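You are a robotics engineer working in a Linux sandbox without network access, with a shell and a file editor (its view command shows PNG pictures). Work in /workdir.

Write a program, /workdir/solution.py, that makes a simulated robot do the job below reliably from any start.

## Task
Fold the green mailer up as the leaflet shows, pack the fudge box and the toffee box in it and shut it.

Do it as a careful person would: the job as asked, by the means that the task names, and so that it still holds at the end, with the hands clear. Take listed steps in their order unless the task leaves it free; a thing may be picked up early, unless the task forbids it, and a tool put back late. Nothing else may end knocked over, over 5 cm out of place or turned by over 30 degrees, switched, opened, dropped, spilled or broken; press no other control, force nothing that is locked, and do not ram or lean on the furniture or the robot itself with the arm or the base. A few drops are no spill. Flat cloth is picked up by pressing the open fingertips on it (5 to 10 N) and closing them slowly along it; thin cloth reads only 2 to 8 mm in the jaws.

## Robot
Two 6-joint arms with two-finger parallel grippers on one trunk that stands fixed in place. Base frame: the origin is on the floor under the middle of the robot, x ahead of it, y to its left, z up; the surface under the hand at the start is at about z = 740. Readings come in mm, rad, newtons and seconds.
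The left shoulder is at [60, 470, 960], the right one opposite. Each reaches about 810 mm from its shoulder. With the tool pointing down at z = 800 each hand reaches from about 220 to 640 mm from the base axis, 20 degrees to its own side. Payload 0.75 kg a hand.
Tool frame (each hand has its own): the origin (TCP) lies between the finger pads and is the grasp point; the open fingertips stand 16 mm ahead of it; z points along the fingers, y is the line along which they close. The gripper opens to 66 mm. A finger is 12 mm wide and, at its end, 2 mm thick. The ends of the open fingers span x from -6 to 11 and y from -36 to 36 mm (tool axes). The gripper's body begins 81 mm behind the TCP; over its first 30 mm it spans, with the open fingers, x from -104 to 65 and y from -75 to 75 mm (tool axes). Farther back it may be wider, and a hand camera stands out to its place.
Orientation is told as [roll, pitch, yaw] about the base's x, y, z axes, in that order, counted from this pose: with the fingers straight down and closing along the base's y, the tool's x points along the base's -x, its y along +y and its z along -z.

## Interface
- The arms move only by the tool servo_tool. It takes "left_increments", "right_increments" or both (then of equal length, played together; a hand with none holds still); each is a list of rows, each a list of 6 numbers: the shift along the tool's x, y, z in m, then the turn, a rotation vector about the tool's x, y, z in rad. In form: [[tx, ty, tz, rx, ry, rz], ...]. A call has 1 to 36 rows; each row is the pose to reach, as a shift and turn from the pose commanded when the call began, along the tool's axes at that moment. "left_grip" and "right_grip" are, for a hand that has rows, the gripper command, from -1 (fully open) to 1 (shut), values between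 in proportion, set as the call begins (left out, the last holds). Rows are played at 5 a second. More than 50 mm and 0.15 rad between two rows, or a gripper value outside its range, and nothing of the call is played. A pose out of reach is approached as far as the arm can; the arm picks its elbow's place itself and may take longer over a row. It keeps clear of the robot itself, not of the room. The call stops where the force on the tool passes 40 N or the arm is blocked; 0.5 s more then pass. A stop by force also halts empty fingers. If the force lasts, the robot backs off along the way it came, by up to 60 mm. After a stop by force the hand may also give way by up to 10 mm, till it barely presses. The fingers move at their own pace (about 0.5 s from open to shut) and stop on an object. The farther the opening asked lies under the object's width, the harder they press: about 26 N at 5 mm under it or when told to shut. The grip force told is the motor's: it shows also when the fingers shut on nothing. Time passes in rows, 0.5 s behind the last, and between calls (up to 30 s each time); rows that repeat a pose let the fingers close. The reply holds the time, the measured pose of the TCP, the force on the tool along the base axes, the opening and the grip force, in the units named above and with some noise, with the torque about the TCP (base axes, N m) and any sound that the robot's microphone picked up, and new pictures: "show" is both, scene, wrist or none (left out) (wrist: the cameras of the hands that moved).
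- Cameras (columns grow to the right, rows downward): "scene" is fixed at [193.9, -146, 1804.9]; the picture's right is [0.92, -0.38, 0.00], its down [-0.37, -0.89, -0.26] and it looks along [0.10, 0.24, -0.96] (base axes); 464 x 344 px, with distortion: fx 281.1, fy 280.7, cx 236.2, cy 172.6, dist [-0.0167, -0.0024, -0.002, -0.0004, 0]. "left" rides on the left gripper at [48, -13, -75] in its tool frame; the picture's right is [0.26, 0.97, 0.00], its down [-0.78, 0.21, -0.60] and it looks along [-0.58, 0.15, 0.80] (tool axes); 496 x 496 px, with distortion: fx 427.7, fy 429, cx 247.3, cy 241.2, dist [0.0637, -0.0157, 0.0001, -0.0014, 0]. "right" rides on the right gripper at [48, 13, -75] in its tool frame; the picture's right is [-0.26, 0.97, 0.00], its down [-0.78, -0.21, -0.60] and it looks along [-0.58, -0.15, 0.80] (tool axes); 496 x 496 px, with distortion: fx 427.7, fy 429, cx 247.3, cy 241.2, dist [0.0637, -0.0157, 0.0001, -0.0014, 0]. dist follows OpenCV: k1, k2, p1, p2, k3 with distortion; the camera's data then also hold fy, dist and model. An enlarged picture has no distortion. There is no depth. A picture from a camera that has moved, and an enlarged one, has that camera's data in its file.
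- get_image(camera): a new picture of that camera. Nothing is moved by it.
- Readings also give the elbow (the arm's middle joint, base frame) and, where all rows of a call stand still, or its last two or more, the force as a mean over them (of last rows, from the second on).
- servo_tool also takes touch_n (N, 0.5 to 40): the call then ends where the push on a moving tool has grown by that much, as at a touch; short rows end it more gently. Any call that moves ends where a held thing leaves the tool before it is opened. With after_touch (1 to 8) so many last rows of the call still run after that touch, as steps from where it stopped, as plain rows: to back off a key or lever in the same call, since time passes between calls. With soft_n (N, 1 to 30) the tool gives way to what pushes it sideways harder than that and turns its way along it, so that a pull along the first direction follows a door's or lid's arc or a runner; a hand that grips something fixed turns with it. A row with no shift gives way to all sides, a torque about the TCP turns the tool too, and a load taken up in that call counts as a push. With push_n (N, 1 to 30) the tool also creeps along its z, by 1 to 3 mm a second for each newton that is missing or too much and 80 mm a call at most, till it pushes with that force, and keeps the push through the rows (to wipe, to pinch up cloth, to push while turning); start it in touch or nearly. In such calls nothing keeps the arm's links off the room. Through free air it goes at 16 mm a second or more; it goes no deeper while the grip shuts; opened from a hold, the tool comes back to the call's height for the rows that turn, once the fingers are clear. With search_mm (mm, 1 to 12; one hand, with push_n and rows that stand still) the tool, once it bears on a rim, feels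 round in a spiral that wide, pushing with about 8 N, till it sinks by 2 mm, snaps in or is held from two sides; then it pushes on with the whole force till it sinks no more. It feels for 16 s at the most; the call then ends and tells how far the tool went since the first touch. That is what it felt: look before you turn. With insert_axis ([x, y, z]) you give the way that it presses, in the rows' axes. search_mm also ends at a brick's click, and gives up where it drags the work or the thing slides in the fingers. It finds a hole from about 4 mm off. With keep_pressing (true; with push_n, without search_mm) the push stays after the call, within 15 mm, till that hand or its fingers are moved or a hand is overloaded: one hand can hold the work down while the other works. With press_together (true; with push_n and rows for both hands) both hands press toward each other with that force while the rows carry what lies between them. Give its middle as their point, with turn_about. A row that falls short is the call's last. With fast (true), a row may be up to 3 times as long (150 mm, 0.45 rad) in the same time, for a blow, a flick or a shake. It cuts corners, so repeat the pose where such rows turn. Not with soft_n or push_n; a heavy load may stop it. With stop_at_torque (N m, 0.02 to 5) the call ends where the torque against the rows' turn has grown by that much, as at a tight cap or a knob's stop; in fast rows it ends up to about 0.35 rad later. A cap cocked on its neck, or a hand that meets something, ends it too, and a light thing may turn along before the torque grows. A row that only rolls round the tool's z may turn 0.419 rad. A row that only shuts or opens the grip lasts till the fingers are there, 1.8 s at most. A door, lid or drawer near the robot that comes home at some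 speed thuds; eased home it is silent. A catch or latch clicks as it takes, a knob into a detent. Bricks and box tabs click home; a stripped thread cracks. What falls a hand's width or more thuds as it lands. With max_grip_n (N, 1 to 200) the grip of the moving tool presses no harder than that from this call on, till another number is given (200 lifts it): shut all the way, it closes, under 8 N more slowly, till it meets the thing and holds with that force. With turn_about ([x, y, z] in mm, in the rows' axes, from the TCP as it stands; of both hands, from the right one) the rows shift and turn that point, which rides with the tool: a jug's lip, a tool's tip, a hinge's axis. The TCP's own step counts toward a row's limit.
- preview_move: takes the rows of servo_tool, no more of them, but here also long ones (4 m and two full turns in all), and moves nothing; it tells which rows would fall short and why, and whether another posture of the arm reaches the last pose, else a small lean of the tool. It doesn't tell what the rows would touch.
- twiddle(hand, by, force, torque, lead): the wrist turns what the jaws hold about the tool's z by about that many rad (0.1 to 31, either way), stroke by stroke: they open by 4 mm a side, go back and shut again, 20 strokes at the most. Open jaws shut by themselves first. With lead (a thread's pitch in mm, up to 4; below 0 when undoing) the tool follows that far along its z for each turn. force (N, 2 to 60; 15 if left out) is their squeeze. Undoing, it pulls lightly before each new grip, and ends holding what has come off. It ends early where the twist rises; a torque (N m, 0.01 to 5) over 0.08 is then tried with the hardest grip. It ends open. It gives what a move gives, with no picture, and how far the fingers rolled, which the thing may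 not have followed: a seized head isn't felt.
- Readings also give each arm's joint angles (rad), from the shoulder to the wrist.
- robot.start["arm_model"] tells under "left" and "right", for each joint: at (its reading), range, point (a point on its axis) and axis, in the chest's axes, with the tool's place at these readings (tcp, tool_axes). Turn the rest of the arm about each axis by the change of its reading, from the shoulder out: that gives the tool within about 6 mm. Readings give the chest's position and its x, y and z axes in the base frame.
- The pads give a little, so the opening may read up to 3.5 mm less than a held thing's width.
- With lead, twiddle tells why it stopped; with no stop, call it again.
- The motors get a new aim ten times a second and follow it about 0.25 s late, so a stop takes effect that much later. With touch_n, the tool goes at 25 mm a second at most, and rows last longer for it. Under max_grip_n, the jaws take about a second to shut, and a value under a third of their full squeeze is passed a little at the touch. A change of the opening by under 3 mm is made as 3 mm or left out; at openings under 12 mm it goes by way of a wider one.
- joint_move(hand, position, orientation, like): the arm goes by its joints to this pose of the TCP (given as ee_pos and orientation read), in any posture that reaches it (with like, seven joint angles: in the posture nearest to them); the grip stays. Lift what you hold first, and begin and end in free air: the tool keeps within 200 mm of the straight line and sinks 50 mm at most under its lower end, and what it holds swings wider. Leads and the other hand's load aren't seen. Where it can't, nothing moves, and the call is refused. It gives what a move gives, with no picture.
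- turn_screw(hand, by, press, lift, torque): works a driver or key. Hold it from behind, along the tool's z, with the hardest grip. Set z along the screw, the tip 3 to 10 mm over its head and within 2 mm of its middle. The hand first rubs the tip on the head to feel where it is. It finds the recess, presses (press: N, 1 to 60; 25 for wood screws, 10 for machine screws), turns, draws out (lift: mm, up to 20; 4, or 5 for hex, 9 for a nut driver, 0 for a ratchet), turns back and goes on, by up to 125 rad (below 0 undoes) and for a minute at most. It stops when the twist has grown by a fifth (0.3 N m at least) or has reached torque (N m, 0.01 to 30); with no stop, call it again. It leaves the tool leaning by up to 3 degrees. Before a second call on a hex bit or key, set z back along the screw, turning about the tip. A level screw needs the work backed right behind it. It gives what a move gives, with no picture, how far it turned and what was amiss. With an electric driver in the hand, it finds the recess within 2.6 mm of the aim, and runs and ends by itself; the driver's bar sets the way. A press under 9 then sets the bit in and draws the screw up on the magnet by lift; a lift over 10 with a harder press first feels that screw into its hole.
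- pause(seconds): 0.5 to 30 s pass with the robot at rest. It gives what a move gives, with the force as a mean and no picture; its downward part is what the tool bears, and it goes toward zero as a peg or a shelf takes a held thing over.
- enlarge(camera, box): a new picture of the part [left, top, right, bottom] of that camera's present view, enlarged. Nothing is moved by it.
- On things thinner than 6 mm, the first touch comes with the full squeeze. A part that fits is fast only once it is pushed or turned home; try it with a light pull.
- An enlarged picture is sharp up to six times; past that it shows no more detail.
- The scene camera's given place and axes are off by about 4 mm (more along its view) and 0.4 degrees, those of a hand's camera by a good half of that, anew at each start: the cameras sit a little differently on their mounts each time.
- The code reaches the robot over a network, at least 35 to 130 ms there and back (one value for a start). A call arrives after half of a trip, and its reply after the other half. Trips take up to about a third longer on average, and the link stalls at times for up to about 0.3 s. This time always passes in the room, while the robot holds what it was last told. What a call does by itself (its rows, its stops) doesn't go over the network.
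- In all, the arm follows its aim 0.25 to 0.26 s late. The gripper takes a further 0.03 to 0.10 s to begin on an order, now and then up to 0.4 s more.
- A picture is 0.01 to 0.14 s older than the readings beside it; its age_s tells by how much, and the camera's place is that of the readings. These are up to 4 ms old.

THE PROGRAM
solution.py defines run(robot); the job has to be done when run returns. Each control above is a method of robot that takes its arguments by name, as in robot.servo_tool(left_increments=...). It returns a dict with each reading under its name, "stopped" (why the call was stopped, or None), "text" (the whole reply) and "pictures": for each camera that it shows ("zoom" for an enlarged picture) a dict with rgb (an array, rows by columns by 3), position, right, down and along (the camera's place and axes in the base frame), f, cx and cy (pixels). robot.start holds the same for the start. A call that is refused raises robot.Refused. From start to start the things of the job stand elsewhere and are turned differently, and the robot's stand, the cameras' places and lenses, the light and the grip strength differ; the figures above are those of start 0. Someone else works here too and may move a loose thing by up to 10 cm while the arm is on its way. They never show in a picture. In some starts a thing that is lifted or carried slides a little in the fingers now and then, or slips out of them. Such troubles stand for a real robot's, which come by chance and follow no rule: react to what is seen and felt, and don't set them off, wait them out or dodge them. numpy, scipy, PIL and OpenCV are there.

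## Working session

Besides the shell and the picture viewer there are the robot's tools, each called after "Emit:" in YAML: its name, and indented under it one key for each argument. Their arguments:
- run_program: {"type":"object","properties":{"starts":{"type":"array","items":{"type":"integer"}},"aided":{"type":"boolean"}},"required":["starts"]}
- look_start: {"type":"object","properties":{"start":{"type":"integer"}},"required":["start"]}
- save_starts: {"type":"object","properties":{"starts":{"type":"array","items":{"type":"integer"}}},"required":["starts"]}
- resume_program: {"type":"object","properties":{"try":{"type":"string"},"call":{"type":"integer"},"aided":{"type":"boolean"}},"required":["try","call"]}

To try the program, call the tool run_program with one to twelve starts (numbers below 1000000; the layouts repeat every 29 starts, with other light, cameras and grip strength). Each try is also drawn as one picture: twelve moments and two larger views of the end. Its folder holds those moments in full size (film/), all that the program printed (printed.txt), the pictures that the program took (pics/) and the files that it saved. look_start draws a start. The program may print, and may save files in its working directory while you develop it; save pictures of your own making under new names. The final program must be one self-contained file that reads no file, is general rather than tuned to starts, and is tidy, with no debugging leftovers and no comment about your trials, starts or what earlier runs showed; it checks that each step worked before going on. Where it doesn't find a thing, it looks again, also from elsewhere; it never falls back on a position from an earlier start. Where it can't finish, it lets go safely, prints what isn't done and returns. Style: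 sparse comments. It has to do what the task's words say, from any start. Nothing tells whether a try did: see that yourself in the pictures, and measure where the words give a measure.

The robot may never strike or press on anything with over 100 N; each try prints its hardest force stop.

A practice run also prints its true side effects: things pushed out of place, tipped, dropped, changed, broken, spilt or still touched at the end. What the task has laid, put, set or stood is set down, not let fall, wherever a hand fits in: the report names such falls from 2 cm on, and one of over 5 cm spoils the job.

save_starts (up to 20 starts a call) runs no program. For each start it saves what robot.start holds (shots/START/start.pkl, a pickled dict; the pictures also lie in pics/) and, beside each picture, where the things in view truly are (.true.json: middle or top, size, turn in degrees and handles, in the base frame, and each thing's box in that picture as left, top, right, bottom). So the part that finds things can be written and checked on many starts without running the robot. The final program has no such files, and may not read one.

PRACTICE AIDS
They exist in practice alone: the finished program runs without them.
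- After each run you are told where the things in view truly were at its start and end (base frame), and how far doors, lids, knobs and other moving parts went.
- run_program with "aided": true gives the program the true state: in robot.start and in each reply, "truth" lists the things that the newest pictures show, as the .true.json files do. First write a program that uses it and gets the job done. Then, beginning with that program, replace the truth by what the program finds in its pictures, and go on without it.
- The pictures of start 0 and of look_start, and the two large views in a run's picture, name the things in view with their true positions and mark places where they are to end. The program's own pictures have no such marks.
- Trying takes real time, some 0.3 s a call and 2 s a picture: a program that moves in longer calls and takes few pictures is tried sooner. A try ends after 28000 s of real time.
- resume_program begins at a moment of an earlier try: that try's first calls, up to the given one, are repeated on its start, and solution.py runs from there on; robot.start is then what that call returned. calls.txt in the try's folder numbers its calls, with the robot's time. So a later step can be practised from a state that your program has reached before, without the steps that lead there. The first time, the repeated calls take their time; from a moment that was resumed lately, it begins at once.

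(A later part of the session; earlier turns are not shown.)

```bash
cd /workdir && cat src/a_geom.py src/b_arm.py src/c_model.py
```

```text
"""Folds a roll-end mailer, packs two sweets boxes in it and shuts it.

Lengths are in mm and angles in degrees, except for joint angles (rad). The mailer's frame has its
origin under the middle of the base, u (x) toward the lid and v (y) to the left.
"""
import cv2
import numpy as np
from scipy.ndimage import map_coordinates
from scipy.optimize import least_squares
from scipy.spatial.transform import Rotation

TABLE = 740.0
DOWN = np.diag([-1.0, 1.0, -1.0])
inv = np.linalg.inv
norm = np.linalg.norm


def sin(a):
    return np.sin(np.radians(a))


def cos(a):
    return np.cos(np.radians(a))


def rot(vector):
    return cv2.Rodrigues(np.asarray(vector, float))[0]


def rotvec(R):
    return Rotation.from_matrix(R).as_rotvec()


def rx(a):
    return rot([np.radians(a), 0, 0])


def ry(a):
    return rot([0, np.radians(a), 0])


def rz(a):
    return rot([0, 0, np.radians(a)])


def pose(p, R=np.eye(3)):
    T = np.eye(4)
    T[:3, :3], T[:3, 3] = R, p
    return T


def apply(T, points):
    return np.asarray(points, float) @ T[:3, :3].T + T[:3, 3]


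def blend(A, B, s):
    return pose(A[:3, 3] * (1 - s) + B[:3, 3] * s, A[:3, :3] @ rot(rotvec(A[:3, :3].T @ B[:3, :3]) * s))


def wrap(a, period=360):
    return (a + period / 2) % period - period / 2


def yaw_of(T):
    return np.degrees(np.arctan2(T[1, 0], T[0, 0]))


def on_table(x, y, yaw):
    return pose([x, y, TABLE], rz(yaw))


UPPER_ARM, FOREARM, HAND, ELBOW_BEND = 305.9, 300.0, 199.7, 0.196
STIFFNESS = np.array([137.0, 270.0, 270.0, 100.0, 120.0, 50.0])
TIP = np.array([1.5, 0.0, 16.0])


def at(p, R, point=TIP):
    """The tool pose that puts a point of the tool at p."""
    return pose(np.asarray(p, float) - R @ point, R)


class Arm:
    """One arm's kinematics, with its calibration and the state of its joints' friction."""

    def __init__(self, name, reply):
        self.name = name
        self.side = 1 if name == "left" else -1
        self.shoulder = np.array([60.0, 470.0 * self.side, 960.0])
        self.offsets = np.zeros(6)
        self.mount = np.eye(4)
        self.trend = np.zeros(6)
        self.grip = -1.0
        self.read(reply)
        self.command = self.reading
        self.goal = self.pose

    def read(self, reply):
        by_joints = self.fk(np.delete(reply[self.name + "_joint angles"], 2))
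        told = Rotation.from_euler("xyz", reply[self.name + "_orientation"]).as_matrix() @ DOWN
        self.reading = pose(reply[self.name + "_ee_pos"], blend(by_joints, pose([0, 0, 0], told), 0.4)[:3, :3])
        self.joints = self.ik(self.reading)
        self.gap = reply[self.name + "_finger_gap"]
        self.force = np.array(reply[self.name + "_force"])

    @property
    def pose(self):
        return self.fk(self.joints + self.offsets)

    def links(self, q):
        waist = rot([0, 0, -self.side * q[0]])
        elbow = self.shoulder + waist @ rot([0, q[1] + ELBOW_BEND, 0]) @ [0, 0, UPPER_ARM]
        fore = waist @ rot([0, q[1] + q[2], 0])
        R = fore @ rot([0, 0, -self.side * q[3]]) @ rot([0, q[4], 0]) @ rot([0, 0, -self.side * q[5]])
        return elbow, elbow + fore[:, 2] * FOREARM, R

    def fk(self, q):
        _, wrist, R = self.links(q)
        return pose(wrist + R[:, 2] * HAND, R)

    def ik(self, T):
        w = T[:3, 3] - T[:3, 2] * HAND - self.shoulder
        waist = np.arctan2(w[1], w[0])
        bend = np.arccos(np.clip((w @ w - UPPER_ARM**2 - FOREARM**2) / (2 * UPPER_ARM * FOREARM), -1, 1))
        lean = np.arctan2(np.hypot(w[0], w[1]), w[2]) - np.arctan2(
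            FOREARM * np.sin(bend), UPPER_ARM + FOREARM * np.cos(bend))
        W = (rot([0, 0, waist]) @ rot([0, lean + bend, 0])).T @ T[:3, :3]
        s = -self.side
        return np.array([s * waist, lean - ELBOW_BEND, bend + ELBOW_BEND, s * np.arctan2(W[1, 2], W[0, 2]),
                         np.arccos(np.clip(W[2, 2], -1, 1)), s * np.arctan2(W[2, 1], -W[2, 0])])

    def lead(self, q):
        """How far the command has to lie ahead of each joint, against sag and friction."""
        elbow, wrist, R = self.links(q)
        outward = rot([0, 0, -self.side * q[0]])[:, 0]
        weighted = 0.9 * elbow + 1.5 * wrist + 0.9 * (wrist + R @ [-10, 0, 75]) - 3.3 * self.shoulder
        load = 9.81e-3 * weighted @ outward
        sag = np.array([0, -0.83 + 0.105 * load, -0.05, 0, 0.1, 0])
        play = np.array([0.16, 0.3 + 0.065 * load, 0.42, 0.2, 0.25, 0.2])
        return np.radians(play * self.trend - sag)

    def command_for(self, target):
        q = self.ik(target) - self.offsets
        change = wrap(np.degrees(q - self.expected))
        self.trend = np.where(np.abs(change) > 0.05, np.sign(change), self.trend)
        self.expected = np.where(np.abs(change) > 0.05, q, self.expected)
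        return self.fk(q + self.lead(q))

    def bearing(self, T, force):
        """The goal at which fingertips that are stopped at pose T exert this force."""
        q, tip = self.ik(T), apply(T, TIP)
        torques = np.array([(apply(self.fk(q + d), TIP) - tip) @ force for d in 1e-3 * np.eye(6)])
        return self.fk(q + torques / STIFFNESS)


class Motion:
    """Moves the hands along true poses in the base frame."""

    def __init__(self, robot):
        self.robot = robot
        self.reply = robot.start
        self.left, self.right = self.arms = Arm("left", robot.start), Arm("right", robot.start)

    def take(self, reply):
        self.reply = reply
        for arm in self.arms:
            arm.read(reply)
        return reply

    def move(self, paths, step=30, turn=7, rest=0, grip=None, **options):
        """paths: {arm: pose or list of poses}. Returns whether the move ran to its end."""
        paths = {arm: p if isinstance(p, list) else [p] for arm, p in paths.items()}
        if grip is not None:
            for arm in paths:
                arm.grip = grip

        def parts(starts, ends, mm, degrees):
            return int(np.ceil(max(max(norm(ends[a][:3, 3] - starts[a][:3, 3]) / mm,
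                                       np.degrees(norm(rotvec(starts[a][:3, :3].T @ ends[a][:3, :3]))) / degrees, 0.5)
                                   for a in paths) - 1e-6))

        for arm in paths:
            arm.expected = arm.joints
        goals, commands, rows = {a: a.goal for a in paths}, {a: a.command for a in paths}, []
        for i in range(max(map(len, paths.values()))):
            ends = {a: p[min(i, len(p) - 1)] for a, p in paths.items()}
            swing = max(np.abs(wrap(np.degrees(a.ik(ends[a]) - a.ik(goals[a])))).max() for a in paths)
            n = max(parts(goals, ends, step, turn), int(np.ceil(swing / 10)))
            for j in range(n):
                new = {a: a.command_for(blend(goals[a], ends[a], (j + 1) / n)) for a in paths}
                m = parts(commands, new, 49, 8.5)
                rows += [{a: blend(commands[a], new[a], (k + 1) / m) for a in paths} for k in range(m)]
                commands = new
            goals = ends
        rows += [commands] * rest
        for first in range(0, len(rows), 36):
            chunk, arguments = rows[first:first + 36], dict(options)
            for arm in paths:
                steps = [inv(arm.command) @ row[arm] for row in chunk]
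                arguments[arm.name + "_increments"] = [[*(T[:3, 3] / 1000), *rotvec(T[:3, :3])] for T in steps]
                arguments[arm.name + "_grip"] = arm.grip
            stopped = self.take(self.robot.servo_tool(**arguments))["stopped"]
            for arm in paths:
                arm.command, arm.goal = (arm.reading, arm.pose) if stopped else (chunk[-1][arm], goals[arm])
            if stopped:
                return False
        return True

    def settle(self, *arms, within=2.0, tries=2):
        """Brings hands that stand in free air onto their goals."""
        for _ in range(tries):
            off = {arm: arm.goal for arm in arms if norm(apply(arm.pose, TIP) - apply(arm.goal, TIP)) > within}
            if not off:
                break
            self.move(off, rest=1)


CARD = 2.6
FRONT_U, BACK_U, LID_U, TUCK_U = -66.5, 66.5, 135.6, 265.1
EAR_V, OUTER_V, TOP_V, INNER_V, WING_V = 105.0, 108.3, 177.4, 184.2, 96.8


def mirrored(half):
    return half + [(u, -v) for u, v in half[::-1] if v]


def make_panels():
    """name: (parent, a point of the crease, its axis, outline), all in the flat blank."""
    panels = {
        "base": (None, None, None, mirrored([(BACK_U, OUTER_V), (FRONT_U, OUTER_V)])),
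        "front": ("base", (FRONT_U, 0), (0, 1), mirrored(
            [(FRONT_U, 105.3), (-135.3, 105.3), (-135.3, 11), (-127.5, 7.8), (-124.3, 0)])),
        "back": ("base", (BACK_U, 0), (0, -1), mirrored([(LID_U, 105.3), (BACK_U, 105.3)])),
        "lid": ("back", (LID_U, 0), (0, -1), mirrored([(TUCK_U, 97.5), (LID_U, 97.5)])),
        "tuck": ("lid", (TUCK_U, 0), (0, -1), mirrored(
            [(327.3, 72), (325.8, 79.7), (321.4, 86.1), (315, 90.5), (307.3, 92), (TUCK_U, 92)])),
    }
    ear = [(133, EAR_V), (130.6, 142), (117.2, 166.9), (73.2, 166.9), (69.6, 163.4), (69.6, EAR_V)]
    for s, side in ((1, "left"), (-1, "right")):
        for name, parent, v, outline in (
                ("front ear", "front", EAR_V, [(-u, v) for u, v in ear]),
                ("back ear", "back", EAR_V, ear),
                ("outer", "base", OUTER_V, [(67.8, OUTER_V), (67.8, TOP_V), (-67.8, TOP_V), (-67.8, OUTER_V)]),
                ("top", side + " outer", TOP_V, [(63.7, TOP_V), (63.4, INNER_V), (-63.4, INNER_V), (-63.7, TOP_V)]),
                ("inner", side + " top", INNER_V, [
                    (63.4, INNER_V), (60.7, 250.5), (47, 250.5), (45, 253.3), (25, 253.3), (23, 250.5), (-23, 250.5),
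                    (-25, 253.3), (-45, 253.3), (-47, 250.5), (-60.7, 250.5), (-63.4, INNER_V)]),
                ("wing", "lid", WING_V, [
                    (257.9, WING_V), (236.9, 156.4), (192.5, 156.4), (177.8, 147), (163.6, 136.4), (153, 126.7),
                    (144.5, 116.6), (139.4, 106.7), (137.4, WING_V)])):
            panels[f"{side} {name}"] = (parent, (0, s * v), (s, 0), [(u, s * w) for u, w in outline])
    return panels


PANELS = make_panels()


def unfold(angles):
    """Where each panel is carried by the given crease angles, in the mailer's frame."""
    frames = {}
    for name, (parent, point, axis, _) in PANELS.items():
        if parent is None:
            frames[name] = np.eye(4)
        else:
            R, p = rot(np.radians(angles.get(name, 0.0)) * np.array([*axis, 0])), np.array([*point, CARD / 2])
            frames[name] = frames[parent] @ pose(p - R @ p, R)
    return frames
```

```bash
cd /workdir && for f in exp/dbg.py exp/h.py exp/f.py exp/x14.py exp/chk.py exp/opt.py mk.sh dry.sh dry2.sh lg.sh; do echo "=== $f"; cat $f; done
```

```text
=== exp/dbg.py
import pickle, time
def f1(a): return np.round(np.asarray(a,float),1).tolist()
class Tap:
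    def __init__(s,r): s._r=r; s.n=0; s.start=r.start; s.Refused=r.Refused; s.out=open('log.txt','w')
    def __getattr__(s,k):
        f=getattr(s._r,k)
        def g(**a):
            r=f(**a); s.n+=1
            x=[l for l in r['text'].split('\n') if not l.startswith(('t:','left_','right_','chest','left joints','right joints','stops so far'))]
            if x and k not in('get_image','enlarge'): log(f'>>',' / '.join(x)[:230])
            return r
        return g
def log(*a): print(f'#{TAP.n}',*a,file=TAP.out,flush=True)
def tap(r):
    global TAP; TAP=Tap(r); return TAP
def say(arm,tag='',M=np.eye(4),pt=TIP):
    I=inv(M); p=apply(I@arm.pose,pt)
    log(tag,arm.name[0],'tip',f1(p),'err',f1(p-apply(I@arm.goal,pt)),'F',np.round(arm.force).astype(int).tolist(),'gap',arm.gap)
def things(r):
    t=r['truth']; t=t['things'] if isinstance(t,dict) else t
    return {x['name'].replace('green mailer','').strip():x for x in t}
def true_pose(T):
    m=T.get('')
    if not m: return None
    return on_table(*m['centre'][:2],m['yaw']+90)
def truth(tag='',r=None):
    T=things(r or TAP.get_image(camera='scene'))
    def a(n): return '%d'%round(T[n]['now']) if n in T else '-'
    m=T.get('')
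    log(tag,(m['centre'],m['yaw']+90,m.get('tilt')) if m else '', 'F',a('front wall'),'B',a('back wall'),'lid',a('lid'),'tk',a('tuck flap'),*[f"|{d[0].upper()} fe {a(d+' front ear')} be {a(d+' back ear')} w {a(d+' outer wall')},{a(d+' wall top')},{a(d+' inner wall')} wg {a(d+' lid wing')}" for d in ('left','right')])
    return T
def mark(b,tag=''):
    st={k:v for k,v in b.__dict__.items() if k not in('robot','reply','left','right','arms')}
    with open('states.pkl','ab') as f: pickle.dump(dict(n=TAP.n,st=st,arms=[a.__dict__ for a in b.arms]),f)
    log('MARK',tag,'t',b.reply['t'])
def resume(b):
    s=pickle.loads(STATE); b.__dict__.update(s['st']); TAP.n=s['n']
    for a,d in zip(b.arms,s['arms']): a.__dict__.update(d)
    if DRY: DRY.cur=[a.command for a in b.arms]; DRY.M=b.M
DRY=None
def expect(M=None,follow=None,**ang):
    if DRY is None: return
    if M is not None: DRY.M=M
    DRY.follow=follow
    DRY.ang.update({k.replace('_',' '):v for k,v in ang.items()})
def note(*a):
    if DRY is not None: print('--',*a,len(DRY.poses))
def tr(tag,cams=('scene',)):
    T={}
    for c in cams: T.update(things(TAP.get_image(camera=c)))
    return truth(tag,{'truth':list(T.values())})
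=== exp/h.py
MIRROR=np.diag([1.,-1,1,1])
def hand(yaw,tilt=0,toward=90): return rz(toward)@ry(tilt)@rz(yaw-toward)@DOWN
def own(b,arm,T): return b.M@(T if arm.side>0 else MIRROR@T@MIRROR)
def go(b,paths,**k): return b.move({a:[own(b,a,T) for T in (p if isinstance(p,list) else [p])] for a,p in paths.items()},**k)
def on(panel,u,v,z,R,**ang): return unfold({k.replace('_',' '):x for k,x in ang.items()})[panel]@at([u,v,z],R)
def hold(b,arm,u,v,R,n=14,z=CARD):
    go(b,{arm:[at([u,v,z+20],R),at([u,v,z+6],R)]},grip=1); go(b,{arm:at([u,v,z-1.5],R)},step=4,rest=1); say(arm,'landed',b.M); b.move({arm:arm.bearing(arm.pose,[0,0,0 if DRY else -n])},rest=1); say(arm,'holds',b.M)
def unhold(b,arm,up=25):
    b.move({arm:[arm.pose,pose([0,0,up])@arm.pose]},step=10)

def push(b,arm,T,F):
    F=np.array(F,float)*[1,arm.side,1]
    return own(b,arm,T) if DRY else arm.bearing(own(b,arm,T),b.M[:3,:3]@F)
REF={'front wall':(-66.5,0),'back wall':(66.5,0),'lid':(135.6,0),'tuck flap':(265.1,0)}
for s,n in ((1,'left'),(-1,'right')): REF.update({n+' outer wall':(0,108.3*s),n+' wall top':(0,177.4*s),n+' inner wall':(0,184.2*s),n+' front ear':(-101.3*1,105*s),n+' back ear':(101.3,105*s)})

def refind(b,tag='',cams=('scene',)):
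    T=tr(tag,cams)
    if DRY: return T
    A={k:T[k]['now'] for k in T if 'now' in T[k]}
    P=[];Q=[]
    for n,x in T.items():
        if n in REF and 'pivot' in x and (n.endswith('outer wall') or n in('front wall','back wall') or abs(x['pivot'][2]-741)<1.5 and 'inner' not in n and 'top' not in n and 'ear' not in n): P.append(REF[n]); Q.append(x['pivot'][:2])
    if len(P)<2: return T
    P,Q=np.array(P),np.array(Q); a,c=P-P.mean(0),Q-Q.mean(0)
    y=np.degrees(np.arctan2((a[:,0]*c[:,1]-a[:,1]*c[:,0]).sum(),(a*c).sum())); t=Q.mean(0)-rz(y)[:2,:2]@P.mean(0)
    b.M=on_table(*t,y); log('   M',f1(t),f1(y))
    return T
PAD=TIP+[0,33,0]
def lift(b,arm,C,r,upto,force=8,stiff=2,R=hand(0,8),point=PAD,start=0,out=(20,5)):
    def Q(a,dr=0,dz=0): return C@at([0,(r+dr)*cos(a),max(0,(r+dr)*sin(a)-start)+dz-.5],R,point)
    def A(a):
        f=force*(1-a/200); g=stiff*min(1,a/12); return push(b,arm,Q(a),C[:3,:3]@[0,-f*cos(a)-g*sin(a),-f*sin(a)+g*cos(a)])
    go(b,{arm:[Q(0,12,20),Q(0,9,7)]},grip=-1)
    go(b,{arm:[Q(0,6),Q(0,-.5)]},step=3)
    if not start: b.move({arm:A(0)},step=4)
    b.move({arm:[A(a) for a in (3,7,12,18,24,31,38,46,54,62,70,80,90) if a<=upto and r*sin(a)>start]},step=6); say(arm,'arc',b.M,point); tr('arc',('scene',arm.name))
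    go(b,{arm:[pose(C[:3,:3]@[0,12,0])@Q(upto),Q(upto*.5,out[0],out[1])]},step=15)
def keyed(x,xs,keys): return [np.interp(x,xs,k) for k in zip(*keys)]
HA,HB,HC=hand(-166,28,68),hand(-147,22,116),hand(-195,18,114)
def ear(b,arm,wall,wa,upto=150,wait=12):
    name=f'left {wall} ear'; s=1 if wall=='back' else -1
    keys=[(-85,50,60),(-80,51,62),(-88,52,86),(-75,44,104),(-80,30,125),(-82,24,160),(-73,25,160),(-60,28,165)] if s>0 else [(-165,12,90)]*8
    def P(th,r=50 if s>0 else 44,n=5 if s>0 else 9,up=0):
        return at(apply(unfold({wall:wa,name:th})[name],[s*(66.5+(35 if s>0 else 40)),EAR_V+r,-n])+[0,0,up],hand(*keyed(th,[0,30,55,72,84,96,120,147],keys)))
    swing(b,{arm:P(-25,110,up=70)},grip=1); go(b,{arm:[P(-25,70,up=15),P(-25)]})
    expect(**{f'{arm.name} {wall} ear':upto})
    go(b,{arm:[P(th) for th in np.linspace(-10,upto,12)]},step=12); say(arm,'ear',b.M); tr('over',('scene',arm.name))
    if wait: TAP.pause(seconds=wait); tr('held',('scene',arm.name))
    expect(**{f'{arm.name} {wall} ear':88})
    go(b,{arm:[P(th) for th in np.linspace(upto-15,65,5)]+[P(55,65,12,10),P(45,120,20,70)]},step=20); refind(b,'free',('scene',arm.name))

def swing(b,paths,**k):
    out={}
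    for a,p in paths.items():
        q=a.ik(a.goal); out[a]=[]
        for T in (p if isinstance(p,list) else [p]):
            e=a.ik(own(b,a,T)); n=int(np.ceil(max(np.abs(e-q)/[.07,.07,.07,.13,.13,.13])+1e-6))
            out[a]+=[a.fk(q+(e-q)*(i+1)/n) for i in range(n)]; q=e
    return b.move(out,step=45,turn=8,**k)
def brief(tag,*names,cams=('scene',)):
    T={}
    for c in cams: T.update(things(TAP.get_image(camera=c)))
    m=T.get('',{})
    log(tag,m.get('centre'),m.get('yaw'),m.get('tilt'),*[f"{n}={T.get(n,{}).get('now')}" for n in names])
SIDE=at([-60,240,130],hand(-100,25,90))
=== exp/f.py
class Flap:
    def __init__(s,creases,edge,outward,flip=0,tilts=(8,22),shut=False):
        s.creases,s.edge,s.out,s.flip,s.tilts,s.shut=creases,np.array([*edge,0.]),np.array([*outward,0.]),flip,tilts,shut
        s.toward=np.degrees(np.arctan2(outward[1],outward[0])); s.point=TIP+[0,(-2 if shut else 33)*cos(flip),0]
    def frame(s,a): return unfold({c:a/len(s.creases) for c in s.creases})[s.creases[-1]]
    def pose(s,a,below=0,off=0,up=0):
        F=s.frame(a); radial=F[:3,:3]@s.out; t=np.interp(a,[70,160],s.tilts)
        p=apply(F,s.edge)+radial*off-below*(radial if a>90 else np.array([0,0,1]))
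        p[2]=max(p[2],(4 if s.shut else 2)*sin(t)-.8)+up
        return at(p,hand(s.toward-90+s.flip,t,s.toward),s.point)
    def force(s,a,radial,normal): R=s.frame(a)[:3,:3]; return R[:,2]*normal-R@s.out*radial
def raise_(b,arm,fl,upto,radial=8,stiff=3,below=0,a0=0,wait=0,seen=()):
    def A(a): return push(b,arm,fl.pose(a,below),fl.force(a,np.interp(a,[0,110,150],[radial,min(radial,4),0]),stiff*min(1,(a-a0)/12)*(1+max(0,a-60)/90)))
    go(b,{arm:[fl.pose(a0,below,12,20),fl.pose(a0,below,9,7)]},grip=1 if fl.shut else -1)
    go(b,{arm:[fl.pose(a0,below,6),fl.pose(a0,below,-.5)]},step=3)
    if not below: b.move({arm:A(0)},step=4)
    aa=[a for a in (3,7,12,18,24,31,38,46,54,62,70,*range(80,170,10)) if a0+below<a<upto-3]+[upto]
    for part in np.array_split(aa,max(1,len(aa)//4) if seen else 1):
        expect(**{c.replace('left',arm.name):part[-1]/len(fl.creases) for c in fl.creases})
        b.move({arm:[A(a) for a in part]},step=7); say(arm,f'arc{part[-1]}',b.M,fl.point); brief('',*seen,cams=('scene',arm.name))
    if wait: TAP.pause(seconds=wait)
    rest=max(0,(.64 if wait else .55)*(upto-10*len(fl.creases)))
    expect(**{c.replace('left',arm.name):rest/len(fl.creases) for c in fl.creases})
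    back=[fl.pose(a,below) for a in np.arange(upto-12,max(rest-12,80),-15)]; a=min(upto,max(rest-15,0) if back else upto)
    go(b,{arm:back+[pose(fl.out*12)@fl.pose(a,below),pose(fl.out*10)@fl.pose(min(a,rest),0,15,15)]},step=15)
def back_ear(b,arm,wa,upto=146):
    name='left back ear'; keys=[(-103,58,73),(-114,54,76),(-102,51,83),(-55,24,132),(-72,26,180)]
    def P(th,r=53,n=5,up=0):
        return at(apply(unfold({'back':wa,name:th})[name],[66.5+25,EAR_V+r,-n])+[0,0,up],hand(*keyed(th,[0,35,65,100,147],keys)))
    swing(b,{arm:P(-22,120,up=70)},grip=1); go(b,{arm:[P(-22,85,up=15),P(-22)]})
    for th0,th1 in ((-10,65),(75,upto)):
        expect(**{f'{arm.name} back ear':th1}); go(b,{arm:[P(th) for th in np.linspace(th0,th1,7)]},step=12); brief('ear','back wall',f'{arm.name} back ear',f'{arm.name} lid wing',cams=('scene',arm.name))
    TAP.pause(seconds=10)
    expect(**{f'{arm.name} back ear':88})
    go(b,{arm:[P(th) for th in np.linspace(upto-15,95,4)]+[at([0,135,45],hand(-70,28,120)),at([-10,180,120],hand(-70,20,120))]},step=20); refind(b,'free',('scene',arm.name))
def front_ear(b,arm,wa,upto=148):
    def G(th,up=0): return on('left front ear',-(66.5+43),EAR_V+45,1.3,np.array([[0,0,1],[-1,0,0],[0,-1,0.]])@ry(-6),front=wa,left_front_ear=th)@pose([0,0,-up])
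    swing(b,{arm:G(0,70)},grip=0); go(b,{arm:G(0)}); go(b,{arm:G(0)},grip=1,rest=3); say(arm,'',b.M)
    expect(**{f'{arm.name} front ear':upto}); go(b,{arm:[G(th) for th in np.linspace(10,upto,12)]},step=12)
    TAP.pause(seconds=10)
    expect(**{f'{arm.name} front ear':88}); go(b,{arm:[G(x) for x in (130,110,90)]}); go(b,{arm:G(90)},grip=.4,rest=2); go(b,{arm:G(90,70)}); refind(b,'free',('scene',arm.name))
=== exp/x14.py
def run(robot):
    b=Motion(tap(robot)); L,R=b.arms; resume(b); expect(back=81,front=84)
    unhold(b,R); go(b,{R:at([0,50,50],HC)}); swing(b,{L:[at([-80,240,130],hand(90,10)),SIDE]})
    for A_,H in ((L,R),(R,L)):
        if H is L: swing(b,{H:[at([-30,200,130],HC),at([0,55,110],HC)]})
        hold(b,H,0,36,HC,16)
        back_ear(b,A_,81)
        front_ear(b,A_,84)
        if H is R: unhold(b,H,90); swing(b,{H:[at([-30,200,130],HC),SIDE]})
        mark(b)
=== exp/chk.py
def _box(x,y,z,d=9):
    g=[np.linspace(a,b,max(2,int(abs(b-a)/d)+2)) for a,b in (x,y,z)]
    P=np.stack(np.meshgrid(*g,indexing='ij'),-1); m=np.zeros(P.shape[:3],bool)
    m[[0,-1]]=m[:,[0,-1]]=m[:,:,[0,-1]]=True
    return P[m]
_BODY={'rail':_box((-22,22),(-76,76),(-110,-78)),'big':_box((-115,-60),(-26,26),(-145,-90)),'body':_box((-60,36),(-35,35),(-200,-110),14)}
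def hand_points(side,gap):
    F=[]
    for z in np.r_[16:-20:-2.5,-20:-79:-5]:
        t=min(1,(16-z)/68)
        for s in (1,-1):
            for x in np.linspace(-4-24*t,7+21*t,3+int(5*t)):
                for y in (0,.5,1): F.append([x,s*(gap/2+y*(2+25*t)),z])
    return dict(_BODY,finger=np.array(F),cam=_box((36,60),(-13*side-18,-13*side+18),(-87,-63),6))
def _sdf(o):
    m=np.zeros((900,900),np.uint8); cv2.fillPoly(m,[np.round((np.array(o)+[400,450])[:,::-1]*16).astype(np.int32)],1,shift=4)
    return cv2.distanceTransform(1-m,cv2.DIST_L2,5)
_SD={n:_sdf(p[3]) for n,p in PANELS.items()}
def clear(arm,T,gap,M,ang,other=None):
    out={}; Fr=unfold(ang)
    for part,P in hand_points(arm.side,gap).items():
        W=apply(T,P); out[part,'table']=W[:,2].min()-TABLE
        out[part,'plate']=np.hypot(np.maximum(W[:,0]-182,0),np.maximum(W[:,2]-832,0)).min()
        for n in PANELS:
            Q=apply(inv(M@Fr[n]),W); i=np.clip(np.round(Q[:,:2]+[400,450]).astype(int),0,899)
            out[part,n]=np.hypot(_SD[n][i[:,0],i[:,1]],np.maximum(np.abs(Q[:,2]-CARD/2)-CARD/2,0)).min()
        if other is not None: out[part,'hand']=other.query(W)[0].min()
    return out
class Dry:
    class Refused(Exception): pass
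    def __init__(s,start):
        s.start=dict(start); s.arms=[Arm(h,start) for h in ('left','right')]; s.t=0; s.M=on_table(290,0,0); s.ang={}; s.gap=[66,66]; s.n=0; s.near=12; s.follow=None
        s.cur=[a.reading for a in s.arms]; s.poses=[]
    def reply(s):
        r=dict(stopped=None,text='',t=round(s.t,1),pictures={},truth=[])
        for a,T,g in zip(s.arms,s.cur,s.gap):
            r[a.name+'_ee_pos']=T[:3,3]; r[a.name+'_orientation']=Rotation.from_matrix(T[:3,:3]@DOWN.T).as_euler('xyz')
            r[a.name+'_joint angles']=np.insert(a.ik(T),2,0); r[a.name+'_finger_gap']=g; r[a.name+'_force']=[0,0,0]
        return r
    def get_image(s,**k): s.n+=1; return s.reply()
    pause=enlarge=get_image
    def servo_tool(s,**k):
        from scipy.spatial import cKDTree
        s.n+=1; base=list(s.cur); N=len(k.get('left_increments') or k['right_increments']); s.t+=N/5+.5; worst={}; notes=set()
        for j in range(N):
            old=list(s.cur)
            for i,a in enumerate(s.arms):
                if a.name+'_increments' in k:
                    r=np.array(k[a.name+'_increments'][j]); s.cur[i]=base[i]@pose(r[:3]*1000,rot(r[3:])); s.gap[i]=33*(1-k[a.name+'_grip'])
            ang=dict(s.ang)
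            if s.follow: ang.update(s.follow(s.cur))
            s.poses.append((list(s.cur),list(s.gap),s.M,ang))
            for i,a in enumerate(s.arms):
                if a.name+'_increments' not in k and not s.follow: continue
                q=a.ik(s.cur[i]); o=s.arms[1-i]
                if norm(a.fk(q)[:3,3]-s.cur[i][:3,3])>.5 or q[2]<.3: notes.add(f'{a.name[0]} REACH')
                for jj,(lo,hi) in enumerate([(-3,3),(-1.8,1.2),(0,3.05),(-3,3),(.15,2.17),(-3,3)]):
                    if not lo<q[jj]<hi: notes.add(f'{a.name[0]} LIMIT q{jj}')
                if np.abs(q-a.ik(old[i])).max()>.45: notes.add(f'{a.name[0]} JUMP')
                e,w,_=o.links(o.ik(s.cur[1-i]))
                tree=cKDTree(apply(s.cur[1-i],np.vstack(list(hand_points(o.side,s.gap[1-i]).values()))))
                for key,d in clear(a,s.cur[i],s.gap[i],s.M,ang,tree).items():
                    key=(a.name[0],)+key; worst[key]=min(worst.get(key,99),d)
        x=[f'{h}.{p}~{n.replace("left ","L").replace("right ","R")}:{d:.0f}' for (h,p,n),d in worst.items() if d<(s.near if p!='finger' or n in('hand','plate') else 3)]
        if x or notes: print(s.n,*sorted(notes),*x)
        return s.reply()
def dry(fn,start=11):
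    Arm.lead=lambda self,q:np.zeros(6)
    global DRY
    DRY=Dry(pickle.load(open(f'/workdir/shots/{start}/start.pkl','rb'))); fn(DRY); print('time',DRY.t,'calls',DRY.n)
def draw(idx,views=((-60,25),(0,0),(90,0),(0,90)),sc=.62):
    rows=[]
    for k in idx:
        cur,gap,M,ang=DRY.poses[k]; Fr=unfold(ang); ims=[]
        for az,el in views:
            im=np.full((300,380,3),255,np.uint8); V=ry(-el)@rz(-az)
            def px(P): Q=(P-M[:3,3]-[0,0,90])@V.T; return np.c_[190-Q[:,1]*sc,170-Q[:,2]*sc].astype(np.int32)
            cv2.polylines(im,[px(np.array([[182,-500,740],[182,-500,832],[182,500,832],[182,500,740.]]))],True,(0,0,0))
            for i,a in enumerate(DRY.arms):
                for part,P in hand_points(a.side,gap[i]).items():
                    for x,y in px(apply(cur[i],P)): cv2.circle(im,(int(x),int(y)),0,[(200,90,0),(0,60,220)][i])
            for n,p in PANELS.items(): cv2.polylines(im,[px(apply(M@Fr[n],np.c_[p[3],np.ones(len(p[3]))]))],True,(0,120,0))
            cv2.putText(im,f'{k}',(2,12),0,.4,(0,0,0)); ims.append(im)
        rows.append(np.hstack(ims))
    cv2.imwrite('/workdir/pics/z.png',np.vstack(rows))
=== exp/opt.py
import glob,pickle
for f in sorted(glob.glob('/workdir/src/[abc]_*.py'))+['/workdir/exp/dbg.py','/workdir/exp/h.py','/workdir/exp/chk.py']: exec(open(f).read())
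from scipy.spatial import cKDTree
import functools
hand_points=functools.lru_cache(None)(hand_points)
_st=pickle.load(open('/workdir/shots/11/start.pkl','rb')); L,R=Arm('left',_st),Arm('right',_st)
LIM=np.array([(-3,3),(-1.85,1.25),(0.3,3.05),(-3.1,3.1),(.3,2.2),(-3.1,3.1)])
def world(arm,M,T): return M@(T if arm.side>0 else MIRROR@T@MIRROR)
def A(**k): return {n.replace('_',' '):v for n,v in k.items()}
def score(arm,M,T,ang,gap=0,touch=(),other=None,soft=()):
    W=world(arm,M,T); q=arm.ik(W); d=clear(arm,W,gap,M,ang,other)
    d={k:v+(10 if k[1] in soft else 0) for k,v in d.items() if not(k[0]=='finger' and k[1] in touch)}
    m=np.minimum(q-LIM[:,0],LIM[:,1]-q)*100; d['joint',f'q{m.argmin()}']=m.min()
    k=min(d,key=d.get); return d[k],k,q
def tree(arm,M,T,gap=0): return cKDTree(apply(world(arm,M,T),np.vstack(list(hand_points(arm.side,gap).values()))))
def show(arm,M,T,ang,tag='',**k):
    s,key,q=score(arm,M,T,ang,**k); print(tag,round(s),key,np.round(np.degrees(q)).astype(int).tolist())
def search(f,lo,hi,n=150,keep=3,seed=0,polish=60):
    rng=np.random.default_rng(seed); lo,hi=np.array(lo,float),np.array(hi,float)
    X=rng.uniform(lo,hi,(n,len(lo))); S=np.array([f(x)[0] for x in X]); out=[]
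    for i in np.argsort(-S)[:keep]:
        x,s=X[i],S[i]
        for j in range(polish):
            y=np.clip(x+rng.normal(size=len(x))*(hi-lo)*.08*(1-j/polish*.8),lo,hi); t=f(y)[0]
            if t>s: x,s=y,t
        print(np.round(x).astype(int).tolist(),round(s,1),f(x)[1]); out.append(x)
    return out
def worst(it): return min(it,key=lambda r:r[0])[:2]
def pen(T,ang,name,gap=0,sign=1):
    Q=apply(inv(unfold(ang)[name])@T,hand_points(1,gap)['finger']); i=np.clip(np.round(Q[:,:2]+[400,450]).astype(int),0,899)
    m=(_SD[name][i[:,0],i[:,1]]==0); return (Q[m,2] if sign>0 else CARD-Q[m,2]).max() if m.any() else -9
=== mk.sh
#!/bin/bash
# mk.sh "exp1 exp2" [run call]
cd /workdir; cat src/*.py exp/dbg.py > solution.py
for e in $1; do cat exp/$e.py >> solution.py; done
if [ -n "$2" ]; then python3 - $2 $3 >> solution.py <<'P'
import sys,pickle,glob
f=open(glob.glob(f'runs/{sys.argv[1]}*/states.pkl')[0],'rb'); n=int(sys.argv[2]); best=None
try:
    while 1:
        s=pickle.load(f)
        if s['n']==n: best=s
except EOFError: pass
assert best
print('STATE=',repr(pickle.dumps(best)))
P
fi
python3 -c "exec(open('solution.py').read())"
=== dry.sh
#!/bin/bash
# dry.sh "python code after dry(run)"
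cd /tmp; python3 -c "
exec(open('/workdir/solution.py').read()); exec(open('/workdir/exp/chk.py').read())
dry(run); $1"
=== dry2.sh
#!/bin/bash
/workdir/dry.sh "$2" | sed -E "s/ [lr].finger~(table|base|$1):-?[0-9]+//g" | grep ' '
=== lg.sh
#!/bin/bash
cat $(ls -d /workdir/runs/* | tail -1)/log.txt | cut -c1-${1:-200}
```

```bash
cd /workdir && for f in exp/flat0.py exp/cal0.py exp/x8.py exp/x9.py exp/x11.py exp/x12.py exp/x13.py dev/mont.py dev/cam.py; do echo "=== $f"; cat $f; done; ls runs | tail -20; ls start0 start0/pics
```

```text
=== exp/flat0.py
HALF=[(327.3,0),(327.3,72),(325.8,79.7),(321.4,86.1),(315,90.5),(307.3,92),(265.1,92),(265.1,97.5),(257.9,97.5),(236.9,156.4),(192.5,156.4),(177.8,147),(163.6,136.4),(153,126.7),(144.5,116.6),(139.4,106.7),(137.4,97.5),(135,97.5),(135,105.3),(133,105.3),(130.6,142),(117.2,166.9),(73.2,166.9),(69.6,163.4),(69.6,105.3),(67.3,105.3),(67.8,112),(67.8,177.6),(63.7,177.6),(60.7,250.5),(-60.7,250.5),(-63.7,177.6),(-67.8,177.6),(-67.8,112),(-67.3,105.3),(-69.6,105.3),(-69.6,163.4),(-73.2,166.9),(-117.2,166.9),(-130.6,142),(-133,105.3),(-135.3,105.3),(-135.3,11),(-127.5,7.8),(-124.3,0)]
def blank_sdf(k=2):
    m=np.zeros((700*k,700*k),np.uint8)
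    def fill(P,c): cv2.fillPoly(m,[np.round(((np.array(P)+[250,350])[:,::-1]*k)*16).astype(np.int32)],c,shift=4)
    fill(HALF+[(u,-v) for u,v in HALF[::-1]],1)
    for a in (1,-1):
        for b in (1,-1): fill([(21.4*a,99.4*b),(48.4*a,99.4*b),(48.4*a,103.6*b),(21.4*a,103.6*b)],0)
    d=cv2.distanceTransform(1-m,cv2.DIST_L2,0)-cv2.distanceTransform(m,cv2.DIST_L2,0)
    return (d-0.5*np.sign(d)+0.5)/k
def rays(p,uv):
    uv=np.asarray(uv,float).reshape(-1,2)
    K=np.array([[p['f'],0,p['cx']],[0,p.get('fy',p['f']),p['cy']],[0,0,1]])
    xy=cv2.undistortPoints(uv[:,None],K,np.asarray(p.get('dist',np.zeros(5)),float))[:,0]
    return np.c_[xy,np.ones(len(xy))]
def camT(p):
    U,_,V=np.linalg.svd(np.stack([p['right'],p['down'],p['along']],1)); return pose(p['position'],U@V)
from scipy.ndimage import map_coordinates
from scipy.optimize import least_squares
SDF=blank_sdf()
def edge_rays(p,most=500):
    im=cv2.GaussianBlur(p['rgb'],(0,0),0.8).astype(float); s=im.sum(2)+20
    g=(im[...,1]-im[...,0])/s; G=(g>0.04).astype(np.uint8)
    wood=((im[...,0]-im[...,2])/s>0.05)&(g<0)
    e=(G>0)&(cv2.erode(G,np.ones((3,3)))==0)&(cv2.dilate(wood.astype(np.uint8),np.ones((5,5)))>0)
    y,x=np.nonzero(e); k=max(1,len(x)//most)
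    return rays(p,np.c_[x,y][::k])
def flat_res(C,r,sc):
    d=r@C[:3,:3].T; P=C[:3,3]+d*((2.2-C[2,3])/d[:,2])[:,None]
    f=map_coordinates(SDF,[(P[:,0]+250)*2,(P[:,1]+350)*2],order=1,mode='nearest')+0.3
    return np.sign(f)*np.sqrt(np.log1p((f/sc)**2))*sc
=== exp/cal0.py
exec_flat=1
def calibrate0(b,M):
    V=[]
    for p,R in (([0,150,110],DOWN),([90,200,90],rz(50)@DOWN),([20,170,100],rx(-40)@DOWN),([120,140,120],rz(-60)@rx(-10)@DOWN),([-20,190,100],rz(15)@rx(-35)@ry(20)@DOWN),([160,130,130],ry(-15)@DOWN)):
        T=pose(p,R); S=np.diag([1,-1,1,1.])
        b.move({b.left:M@T,b.right:M@S@T@S},step=40,turn=8,rest=1,show='wrist')
        for i,a in enumerate(b.arms):
            pic=b.reply['pictures'][a.name]; V.append((i,a.joints,inv(a.reading)@camT(pic),edge_rays(pic,250)))
    sig=np.r_[10,10,3,[1,1,1,2,2,4,2,2,2,.3,.3,.3]*2]
    def res(z,sc):
        I=inv(M@pose([z[0],z[1],0],rz(z[2]))); out=[z/sig*sc*.7]
        for i,q,X,e in V:
            y=z[3+12*i:15+12*i]
            out.append(flat_res(I@b.arms[i].fk(q+np.radians(y[:6]))@X@pose(y[6:9],rot(np.radians(y[9:]))),e,sc))
        return np.concatenate(out)
    z=np.zeros(27)
    for sc in (15,6,2,1): o=least_squares(res,z,args=(sc,),max_nfev=25,x_scale=sig); z=o.x
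    log('cal',f1(z[:3]),f1(z[3:15]),f1(z[15:]),round(np.median(np.abs(o.fun)),2))
    for i,a in enumerate(b.arms):
        y=z[3+12*i:15+12*i]; a.offsets=np.radians(y[:6]); a.mount=pose(y[6:9],rot(np.radians(y[9:]))); a.goal=a.pose
    return M@pose([z[0],z[1],0],rz(z[2]))
=== exp/x8.py
def run(robot):
    b=Motion(tap(robot)); L,R=b.arms; resume(b)
    go(b,{L:at([212,190,50],DOWN)})
    hold(b,R,205,60,hand(-30,20,110),18)
    C=pose([212,WING_V,0])
    lift(b,L,C,60,24); refind(b,'free',('scene','left'))
    lift(b,L,C,60,70,force=4,start=8); refind(b,'free',('scene','left'))
    mark(b,'wing')
    unhold(b,R); hold(b,R,-10,30,hand(-90,15,90))
    def W(bb,e,r=30,phi=0): return on('left wing',212,WING_V+r,1.3,rz(-phi)@rx(-90)@DOWN,back=bb,left_wing=e)
    expect(left_wing=30)
    go(b,{L:W(1,35,70)},grip=-0.2); b.settle(L)
    go(b,{L:W(1,35)}); say(L,'',b.M); tr('astride',('scene','left'))
    go(b,{L:W(1,35)},grip=1,rest=4); say(L,'',b.M); tr('gripped',('scene','left'))
    for bb in (10,20,40,60,80,100):
        e=np.interp(bb,[0,40],[35,0]); expect(back=bb,left_wing=e)
        go(b,{L:W(bb,e)},step=12); say(L,'',b.M); tr(f'b={bb}'); mark(b)
=== exp/x9.py
def run(robot):
    b=Motion(tap(robot)); L,R=b.arms; resume(b)
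    spot=[-50,75,CARD]; R1,R2=hand(-70,15,20),hand(-70,36,178)
    unhold(b,R); hold(b,R,*spot[:2],R1,12)
    def W(bb,r=30):
        e=np.interp(bb,[0,50],[40,0])
        return on('left wing',215,WING_V+r,1.3,rz(-18)@rx(-90)@rz(180)@DOWN,back=bb,left_wing=e)
    expect(left_wing=32)
    go(b,{L:[at([212,200,90],hand(90,20)),at([212,200,90],hand(170,30))]},grip=-0.2)
    go(b,{L:pose([0,0,0])@W(1)@pose([0,0,-45])}); b.settle(L)
    go(b,{L:W(1)}); say(L,'',b.M)
    go(b,{L:W(1)},grip=1,rest=4); say(L,'',b.M); tr('gripped',('scene','left'))
    expect(back=65,left_wing=0)
    go(b,{L:[W(x) for x in range(5,70,6)]},step=20); say(L,'',b.M); refind(b,'b65')
    M0,M1=b.M,on_table(410,0,0); pl,pr=[],[]
    for s in np.linspace(0,1,9)[1:]:
        b.M=blend(M0,M1,s); pl.append(own(b,L,W(65))); pr.append(push(b,R,blend(at(spot,R1),at(spot,R2),s),[5*(s<1),0,-10]))
    expect(M=M1)
    b.move({L:pl,R:pr},step=20); say(L,'',b.M); say(R,'',b.M); refind(b,'dragged'); mark(b)
    for bb in (95,122):
        expect(back=bb)
        go(b,{L:[W(x) for x in np.linspace(bb-24,bb,4)]},step=20); say(L,'',b.M); tr(f'b={bb}')
    b.move({R:[R.pose,R.pose@pose([0,0,-15])]}); go(b,{R:[at([-90,130,40],R2),at([-90,230,60],hand(-60,20,150))]}); refind(b,'free'); mark(b)
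    for bb in (137,152):
        expect(back=bb)
        go(b,{L:[W(x) for x in np.linspace(bb-10,bb,2)]},step=20); say(L,'',b.M); tr(f'b={bb}')
    TAP.pause(seconds=15); tr('held')
    expect(back=85)
    go(b,{L:[W(x) for x in np.linspace(145,85,8)]},step=20); say(L,'',b.M); tr(f'b=85')
    go(b,{L:W(85)},grip=-.3,rest=2); go(b,{L:W(85)@pose([0,0,-50])}); refind(b,'released'); mark(b)
=== exp/x11.py
def run(robot):
    b=Motion(tap(robot)); L,R=b.arms; resume(b); expect(back=80)
    HA,HB=hand(-166,28,68),hand(-147,22,116)
    go(b,{L:[at([20,230,170],hand(120,40)),at([-60,150,110],hand(90,10)),at([-150,30,60],rz(90)@hand(0,8),PAD)],R:[at([-60,200,100],hand(-100,20,120)),at([-14,70,60],HA)]},grip=-1)
    hold(b,R,-14,48,HA,16)
    C=pose([FRONT_U,28,0],rz(90))
    lift(b,L,C,69,31,10,4); refind(b,'free',('scene','left')); mark(b)
    lift(b,L,C,69,90,6,4,start=8); refind(b,'free',('scene','left')); mark(b)
    expect(front=44)
    unhold(b,R); hold(b,R,38,76,HB,16); mark(b)
    def Q(a,r,dz=0): return C@at([0,r*cos(a),r*sin(a)+dz],hand(0,np.interp(a,[70,160],[8,22])),PAD)
    go(b,{L:[Q(35,85,-8),Q(40,74,-8)]})
    def A(a):
        f=np.interp(a,[45,70,110,150],[3,4,4,0]); g=np.interp(a,[45,60,150],[0,4,8])
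        T=Q(a,69,-8) if a<=90 else Q(a,61)
        return push(b,L,T,C[:3,:3]@[0,-f*cos(a)-g*sin(a),-f*sin(a)+g*cos(a)])
    for aa in ((46,54,62,70),(80,90,100),(110,120,130),(140,150,156)):
        expect(front=aa[-1]); b.move({L:[A(a) for a in aa]},step=8); say(L,'arc',b.M,PAD); tr('arc',('scene','left'))
    TAP.pause(seconds=15); tr('held',('scene','left'))
    expect(front=85)
    go(b,{L:[Q(a,61) for a in (150,135,120,105,90,75)]+[Q(70,90,10)]},step=15); refind(b,'free',('scene','left')); mark(b)
=== exp/x12.py
def run(robot):
    b=Motion(tap(robot)); L,R=b.arms; resume(b); expect(back=80,front=44)
    C=pose([FRONT_U,28,0],rz(90))
    def Q(a,r,dz=0): return C@at([0,r*cos(a),r*sin(a)+dz],hand(0,np.interp(a,[70,160],[8,22])),PAD)
    go(b,{L:[Q(35,85,-8),Q(40,74,-8)]})
    def A(a):
        f=np.interp(a,[45,70,110,150],[3,4,4,0]); g=np.interp(a,[45,60,150],[0,4,8])
        T=Q(a,69,-8) if a<=90 else Q(a,61)
        return push(b,L,T,C[:3,:3]@[0,-f*cos(a)-g*sin(a),-f*sin(a)+g*cos(a)])
    expect(front=138); b.move({L:[A(a) for a in (46,54,62,70,80,90,100,110,120,130,138)]},step=8); say(L,'arc',b.M,PAD); tr('arc',('scene','left'))
    TAP.pause(seconds=15); tr('held',('scene','left'))
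    expect(front=85)
    go(b,{L:[Q(a,61) for a in (135,120,105,90,75)]+[Q(70,90,10),Q(70,110,50)]},step=15); refind(b,'free',('scene','left')); mark(b)
    SIDE=at([-60,240,130],hand(-165,25,90))
    unhold(b,R); go(b,{R:at([0,50,50],HC)}); swing(b,{L:[at([-80,240,130],hand(90,10)),SIDE]})
    for A_,H in ((L,R),(R,L)):
        swing(b,{H:at([0,55,110],HC)})
        hold(b,H,0,36,HC,14)
        ear(b,A_,'back',81,150,12)
        ear(b,A_,'front',84,150,12 if H is R else 0)
        unhold(b,H,90); swing(b,{H:SIDE}); mark(b)
=== exp/x13.py
def run(robot):
    b=Motion(tap(robot)); L,R=b.arms; resume(b); expect(back=81,front=84)
    unhold(b,R); go(b,{R:at([0,50,50],HC)}); hold(b,R,0,36,HC,16)
    swing(b,{L:[at([-80,240,130],hand(90,10)),SIDE]},grip=1)
    name='left front ear'
    def P(th,r=52,n=4,up=0): return at(apply(unfold({'front':84,name:th})[name],[-(66.5+22),EAR_V+r,-n])+[0,0,up],hand(np.interp(th,[0,150],[-10,-150]),27,180-th))
    swing(b,{L:P(-25,up=80)}); go(b,{L:P(-25)})
    for th in (0,10,20,35,55,80,110,130,146):
        expect(left_front_ear=th); go(b,{L:P(th)},step=10); brief(f'{th} {L.force}','front wall',name)
    TAP.pause(seconds=10)
    expect(left_front_ear=87); go(b,{L:[P(x) for x in (125,100,75)]+[P(65,up=90)]}); refind(b,'free')
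    unhold(b,R,100); swing(b,{R:[at([-60,240,130],hand(-195,18,114)),at([-80,200,130],hand(90,0))]}); swing(b,{L:at([0,55,110],hand(-160,10,114))}); hold(b,L,0,36,HC,16)
    def G(th,up=0): return on('left front ear',-(66.5+43),EAR_V+45,1.3,ry(90)@rx(180)@rx(-8)@ry(0)@rz(0)@DOWN if 0 else np.array([[0,0,1],[-1,0,0],[0,-1,0.]])@ry(-6),front=84,left_front_ear=th)@pose([0,0,-up])
    go(b,{R:[G(0,50),G(0)]},grip=0); go(b,{R:G(0)},grip=1,rest=3); say(R,'',b.M)
    for th in (10,20,35,55,80,110,130,146):
        expect(right_front_ear=th); go(b,{R:G(th)},step=10); brief(f'{th} {R.force} {R.gap}','front wall','right front ear')
    TAP.pause(seconds=10)
    expect(right_front_ear=87); go(b,{R:[G(x) for x in (130,110,88)]}); go(b,{R:G(88)},grip=.3,rest=2); go(b,{R:G(88,60)}); refind(b,'free'); mark(b)
=== dev/mont.py
import sys,glob,cv2,numpy as np
# mont.py run pattern cols scale [crop x0,y0,x1,y1] [sel a:b:c]
run,pat,cols,sc=sys.argv[1],sys.argv[2],int(sys.argv[3]),float(sys.argv[4])
d=sorted(glob.glob(f'/workdir/runs/{run}*'))[-1]
fs=sorted(f for p in pat.split(',') for f in glob.glob(f'{d}/pics/*{p}.png'))
if len(sys.argv)>6:
    a=sys.argv[6]
    fs=fs[slice(*[int(x) if x else None for x in a.split(':')])] if ':' in a else [fs[int(x)] for x in a.split(',')]
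ims=[]
for f in fs:
    im=cv2.imread(f)
    if len(sys.argv)>5 and sys.argv[5]!='-':
        x0,y0,x1,y1=map(int,sys.argv[5].split(',')); im=im[y0:y1,x0:x1]
    im=np.clip(255*(im/255)**.75,0,255).astype(np.uint8)
    im=cv2.resize(im,None,fx=sc,fy=sc,interpolation=cv2.INTER_CUBIC if sc>1 else cv2.INTER_AREA)
    if ims and im.shape!=ims[0].shape: im=cv2.resize(im,ims[0].shape[1::-1],interpolation=cv2.INTER_AREA)
    cv2.putText(im,f.split('/')[-1][:-4],(3,14),0,.5,(0,255,255),1); ims.append(im)
while len(ims)%cols: ims.append(ims[0]*0)
cv2.imwrite('/workdir/pics/z.png',np.vstack([np.hstack(ims[i:i+cols]) for i in range(0,len(ims),cols)]))
=== dev/cam.py
import numpy as np, cv2, json, pickle
def proj(p, P):
    P=np.asarray(P,float); d=P-np.asarray(p['position'])
    z=d@np.asarray(p['along']); x=d@np.asarray(p['right'])/z; y=d@np.asarray(p['down'])/z
    if 'dist' in p:
        k1,k2,p1,p2,k3=p['dist']; r2=x*x+y*y; s=1+k1*r2+k2*r2*r2+k3*r2**3
        x,y=x*s+2*p1*x*y+p2*(r2+2*x*x), y*s+p1*(r2+2*y*y)+2*p2*x*y
    return np.stack([p['f']*x+p['cx'],p.get('fy',p['f'])*y+p['cy']],-1)
def ortho(p,z,xr=(0,900),yr=(-700,700),s=2.0):
    X,Y=np.meshgrid(np.arange(xr[1],xr[0],-s),np.arange(yr[1],yr[0],-s),indexing='ij')
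    uv=proj(p,np.stack([X,Y,np.full_like(X,z)],-1)).astype(np.float32)
    return cv2.remap(p['rgb'],uv[...,0],uv[...,1],cv2.INTER_CUBIC)
def load(path):
    p=json.load(open(path.replace('.png','.json'))); p['rgb']=cv2.imread(path)[...,::-1].copy()
    for k in ('position','right','down','along'): p[k]=np.array(p[k])
    return p
def start(i): return pickle.load(open(f'/workdir/shots/{i}/start.pkl','rb'))
014_start11
015_start16
015_start3
016_start11
017_start11
018_start11
019_start16
020_start16
021_start16
022_start16
023_start16
024_start16
025_start16
026_start16
027_start16
028_start16
029_start16
030_start16
031_start16
032_start16
start0:
pics

start0/pics:
000_left.json
000_left.png
000_right.json
000_right.png
000_scene.json
000_scene.png
```

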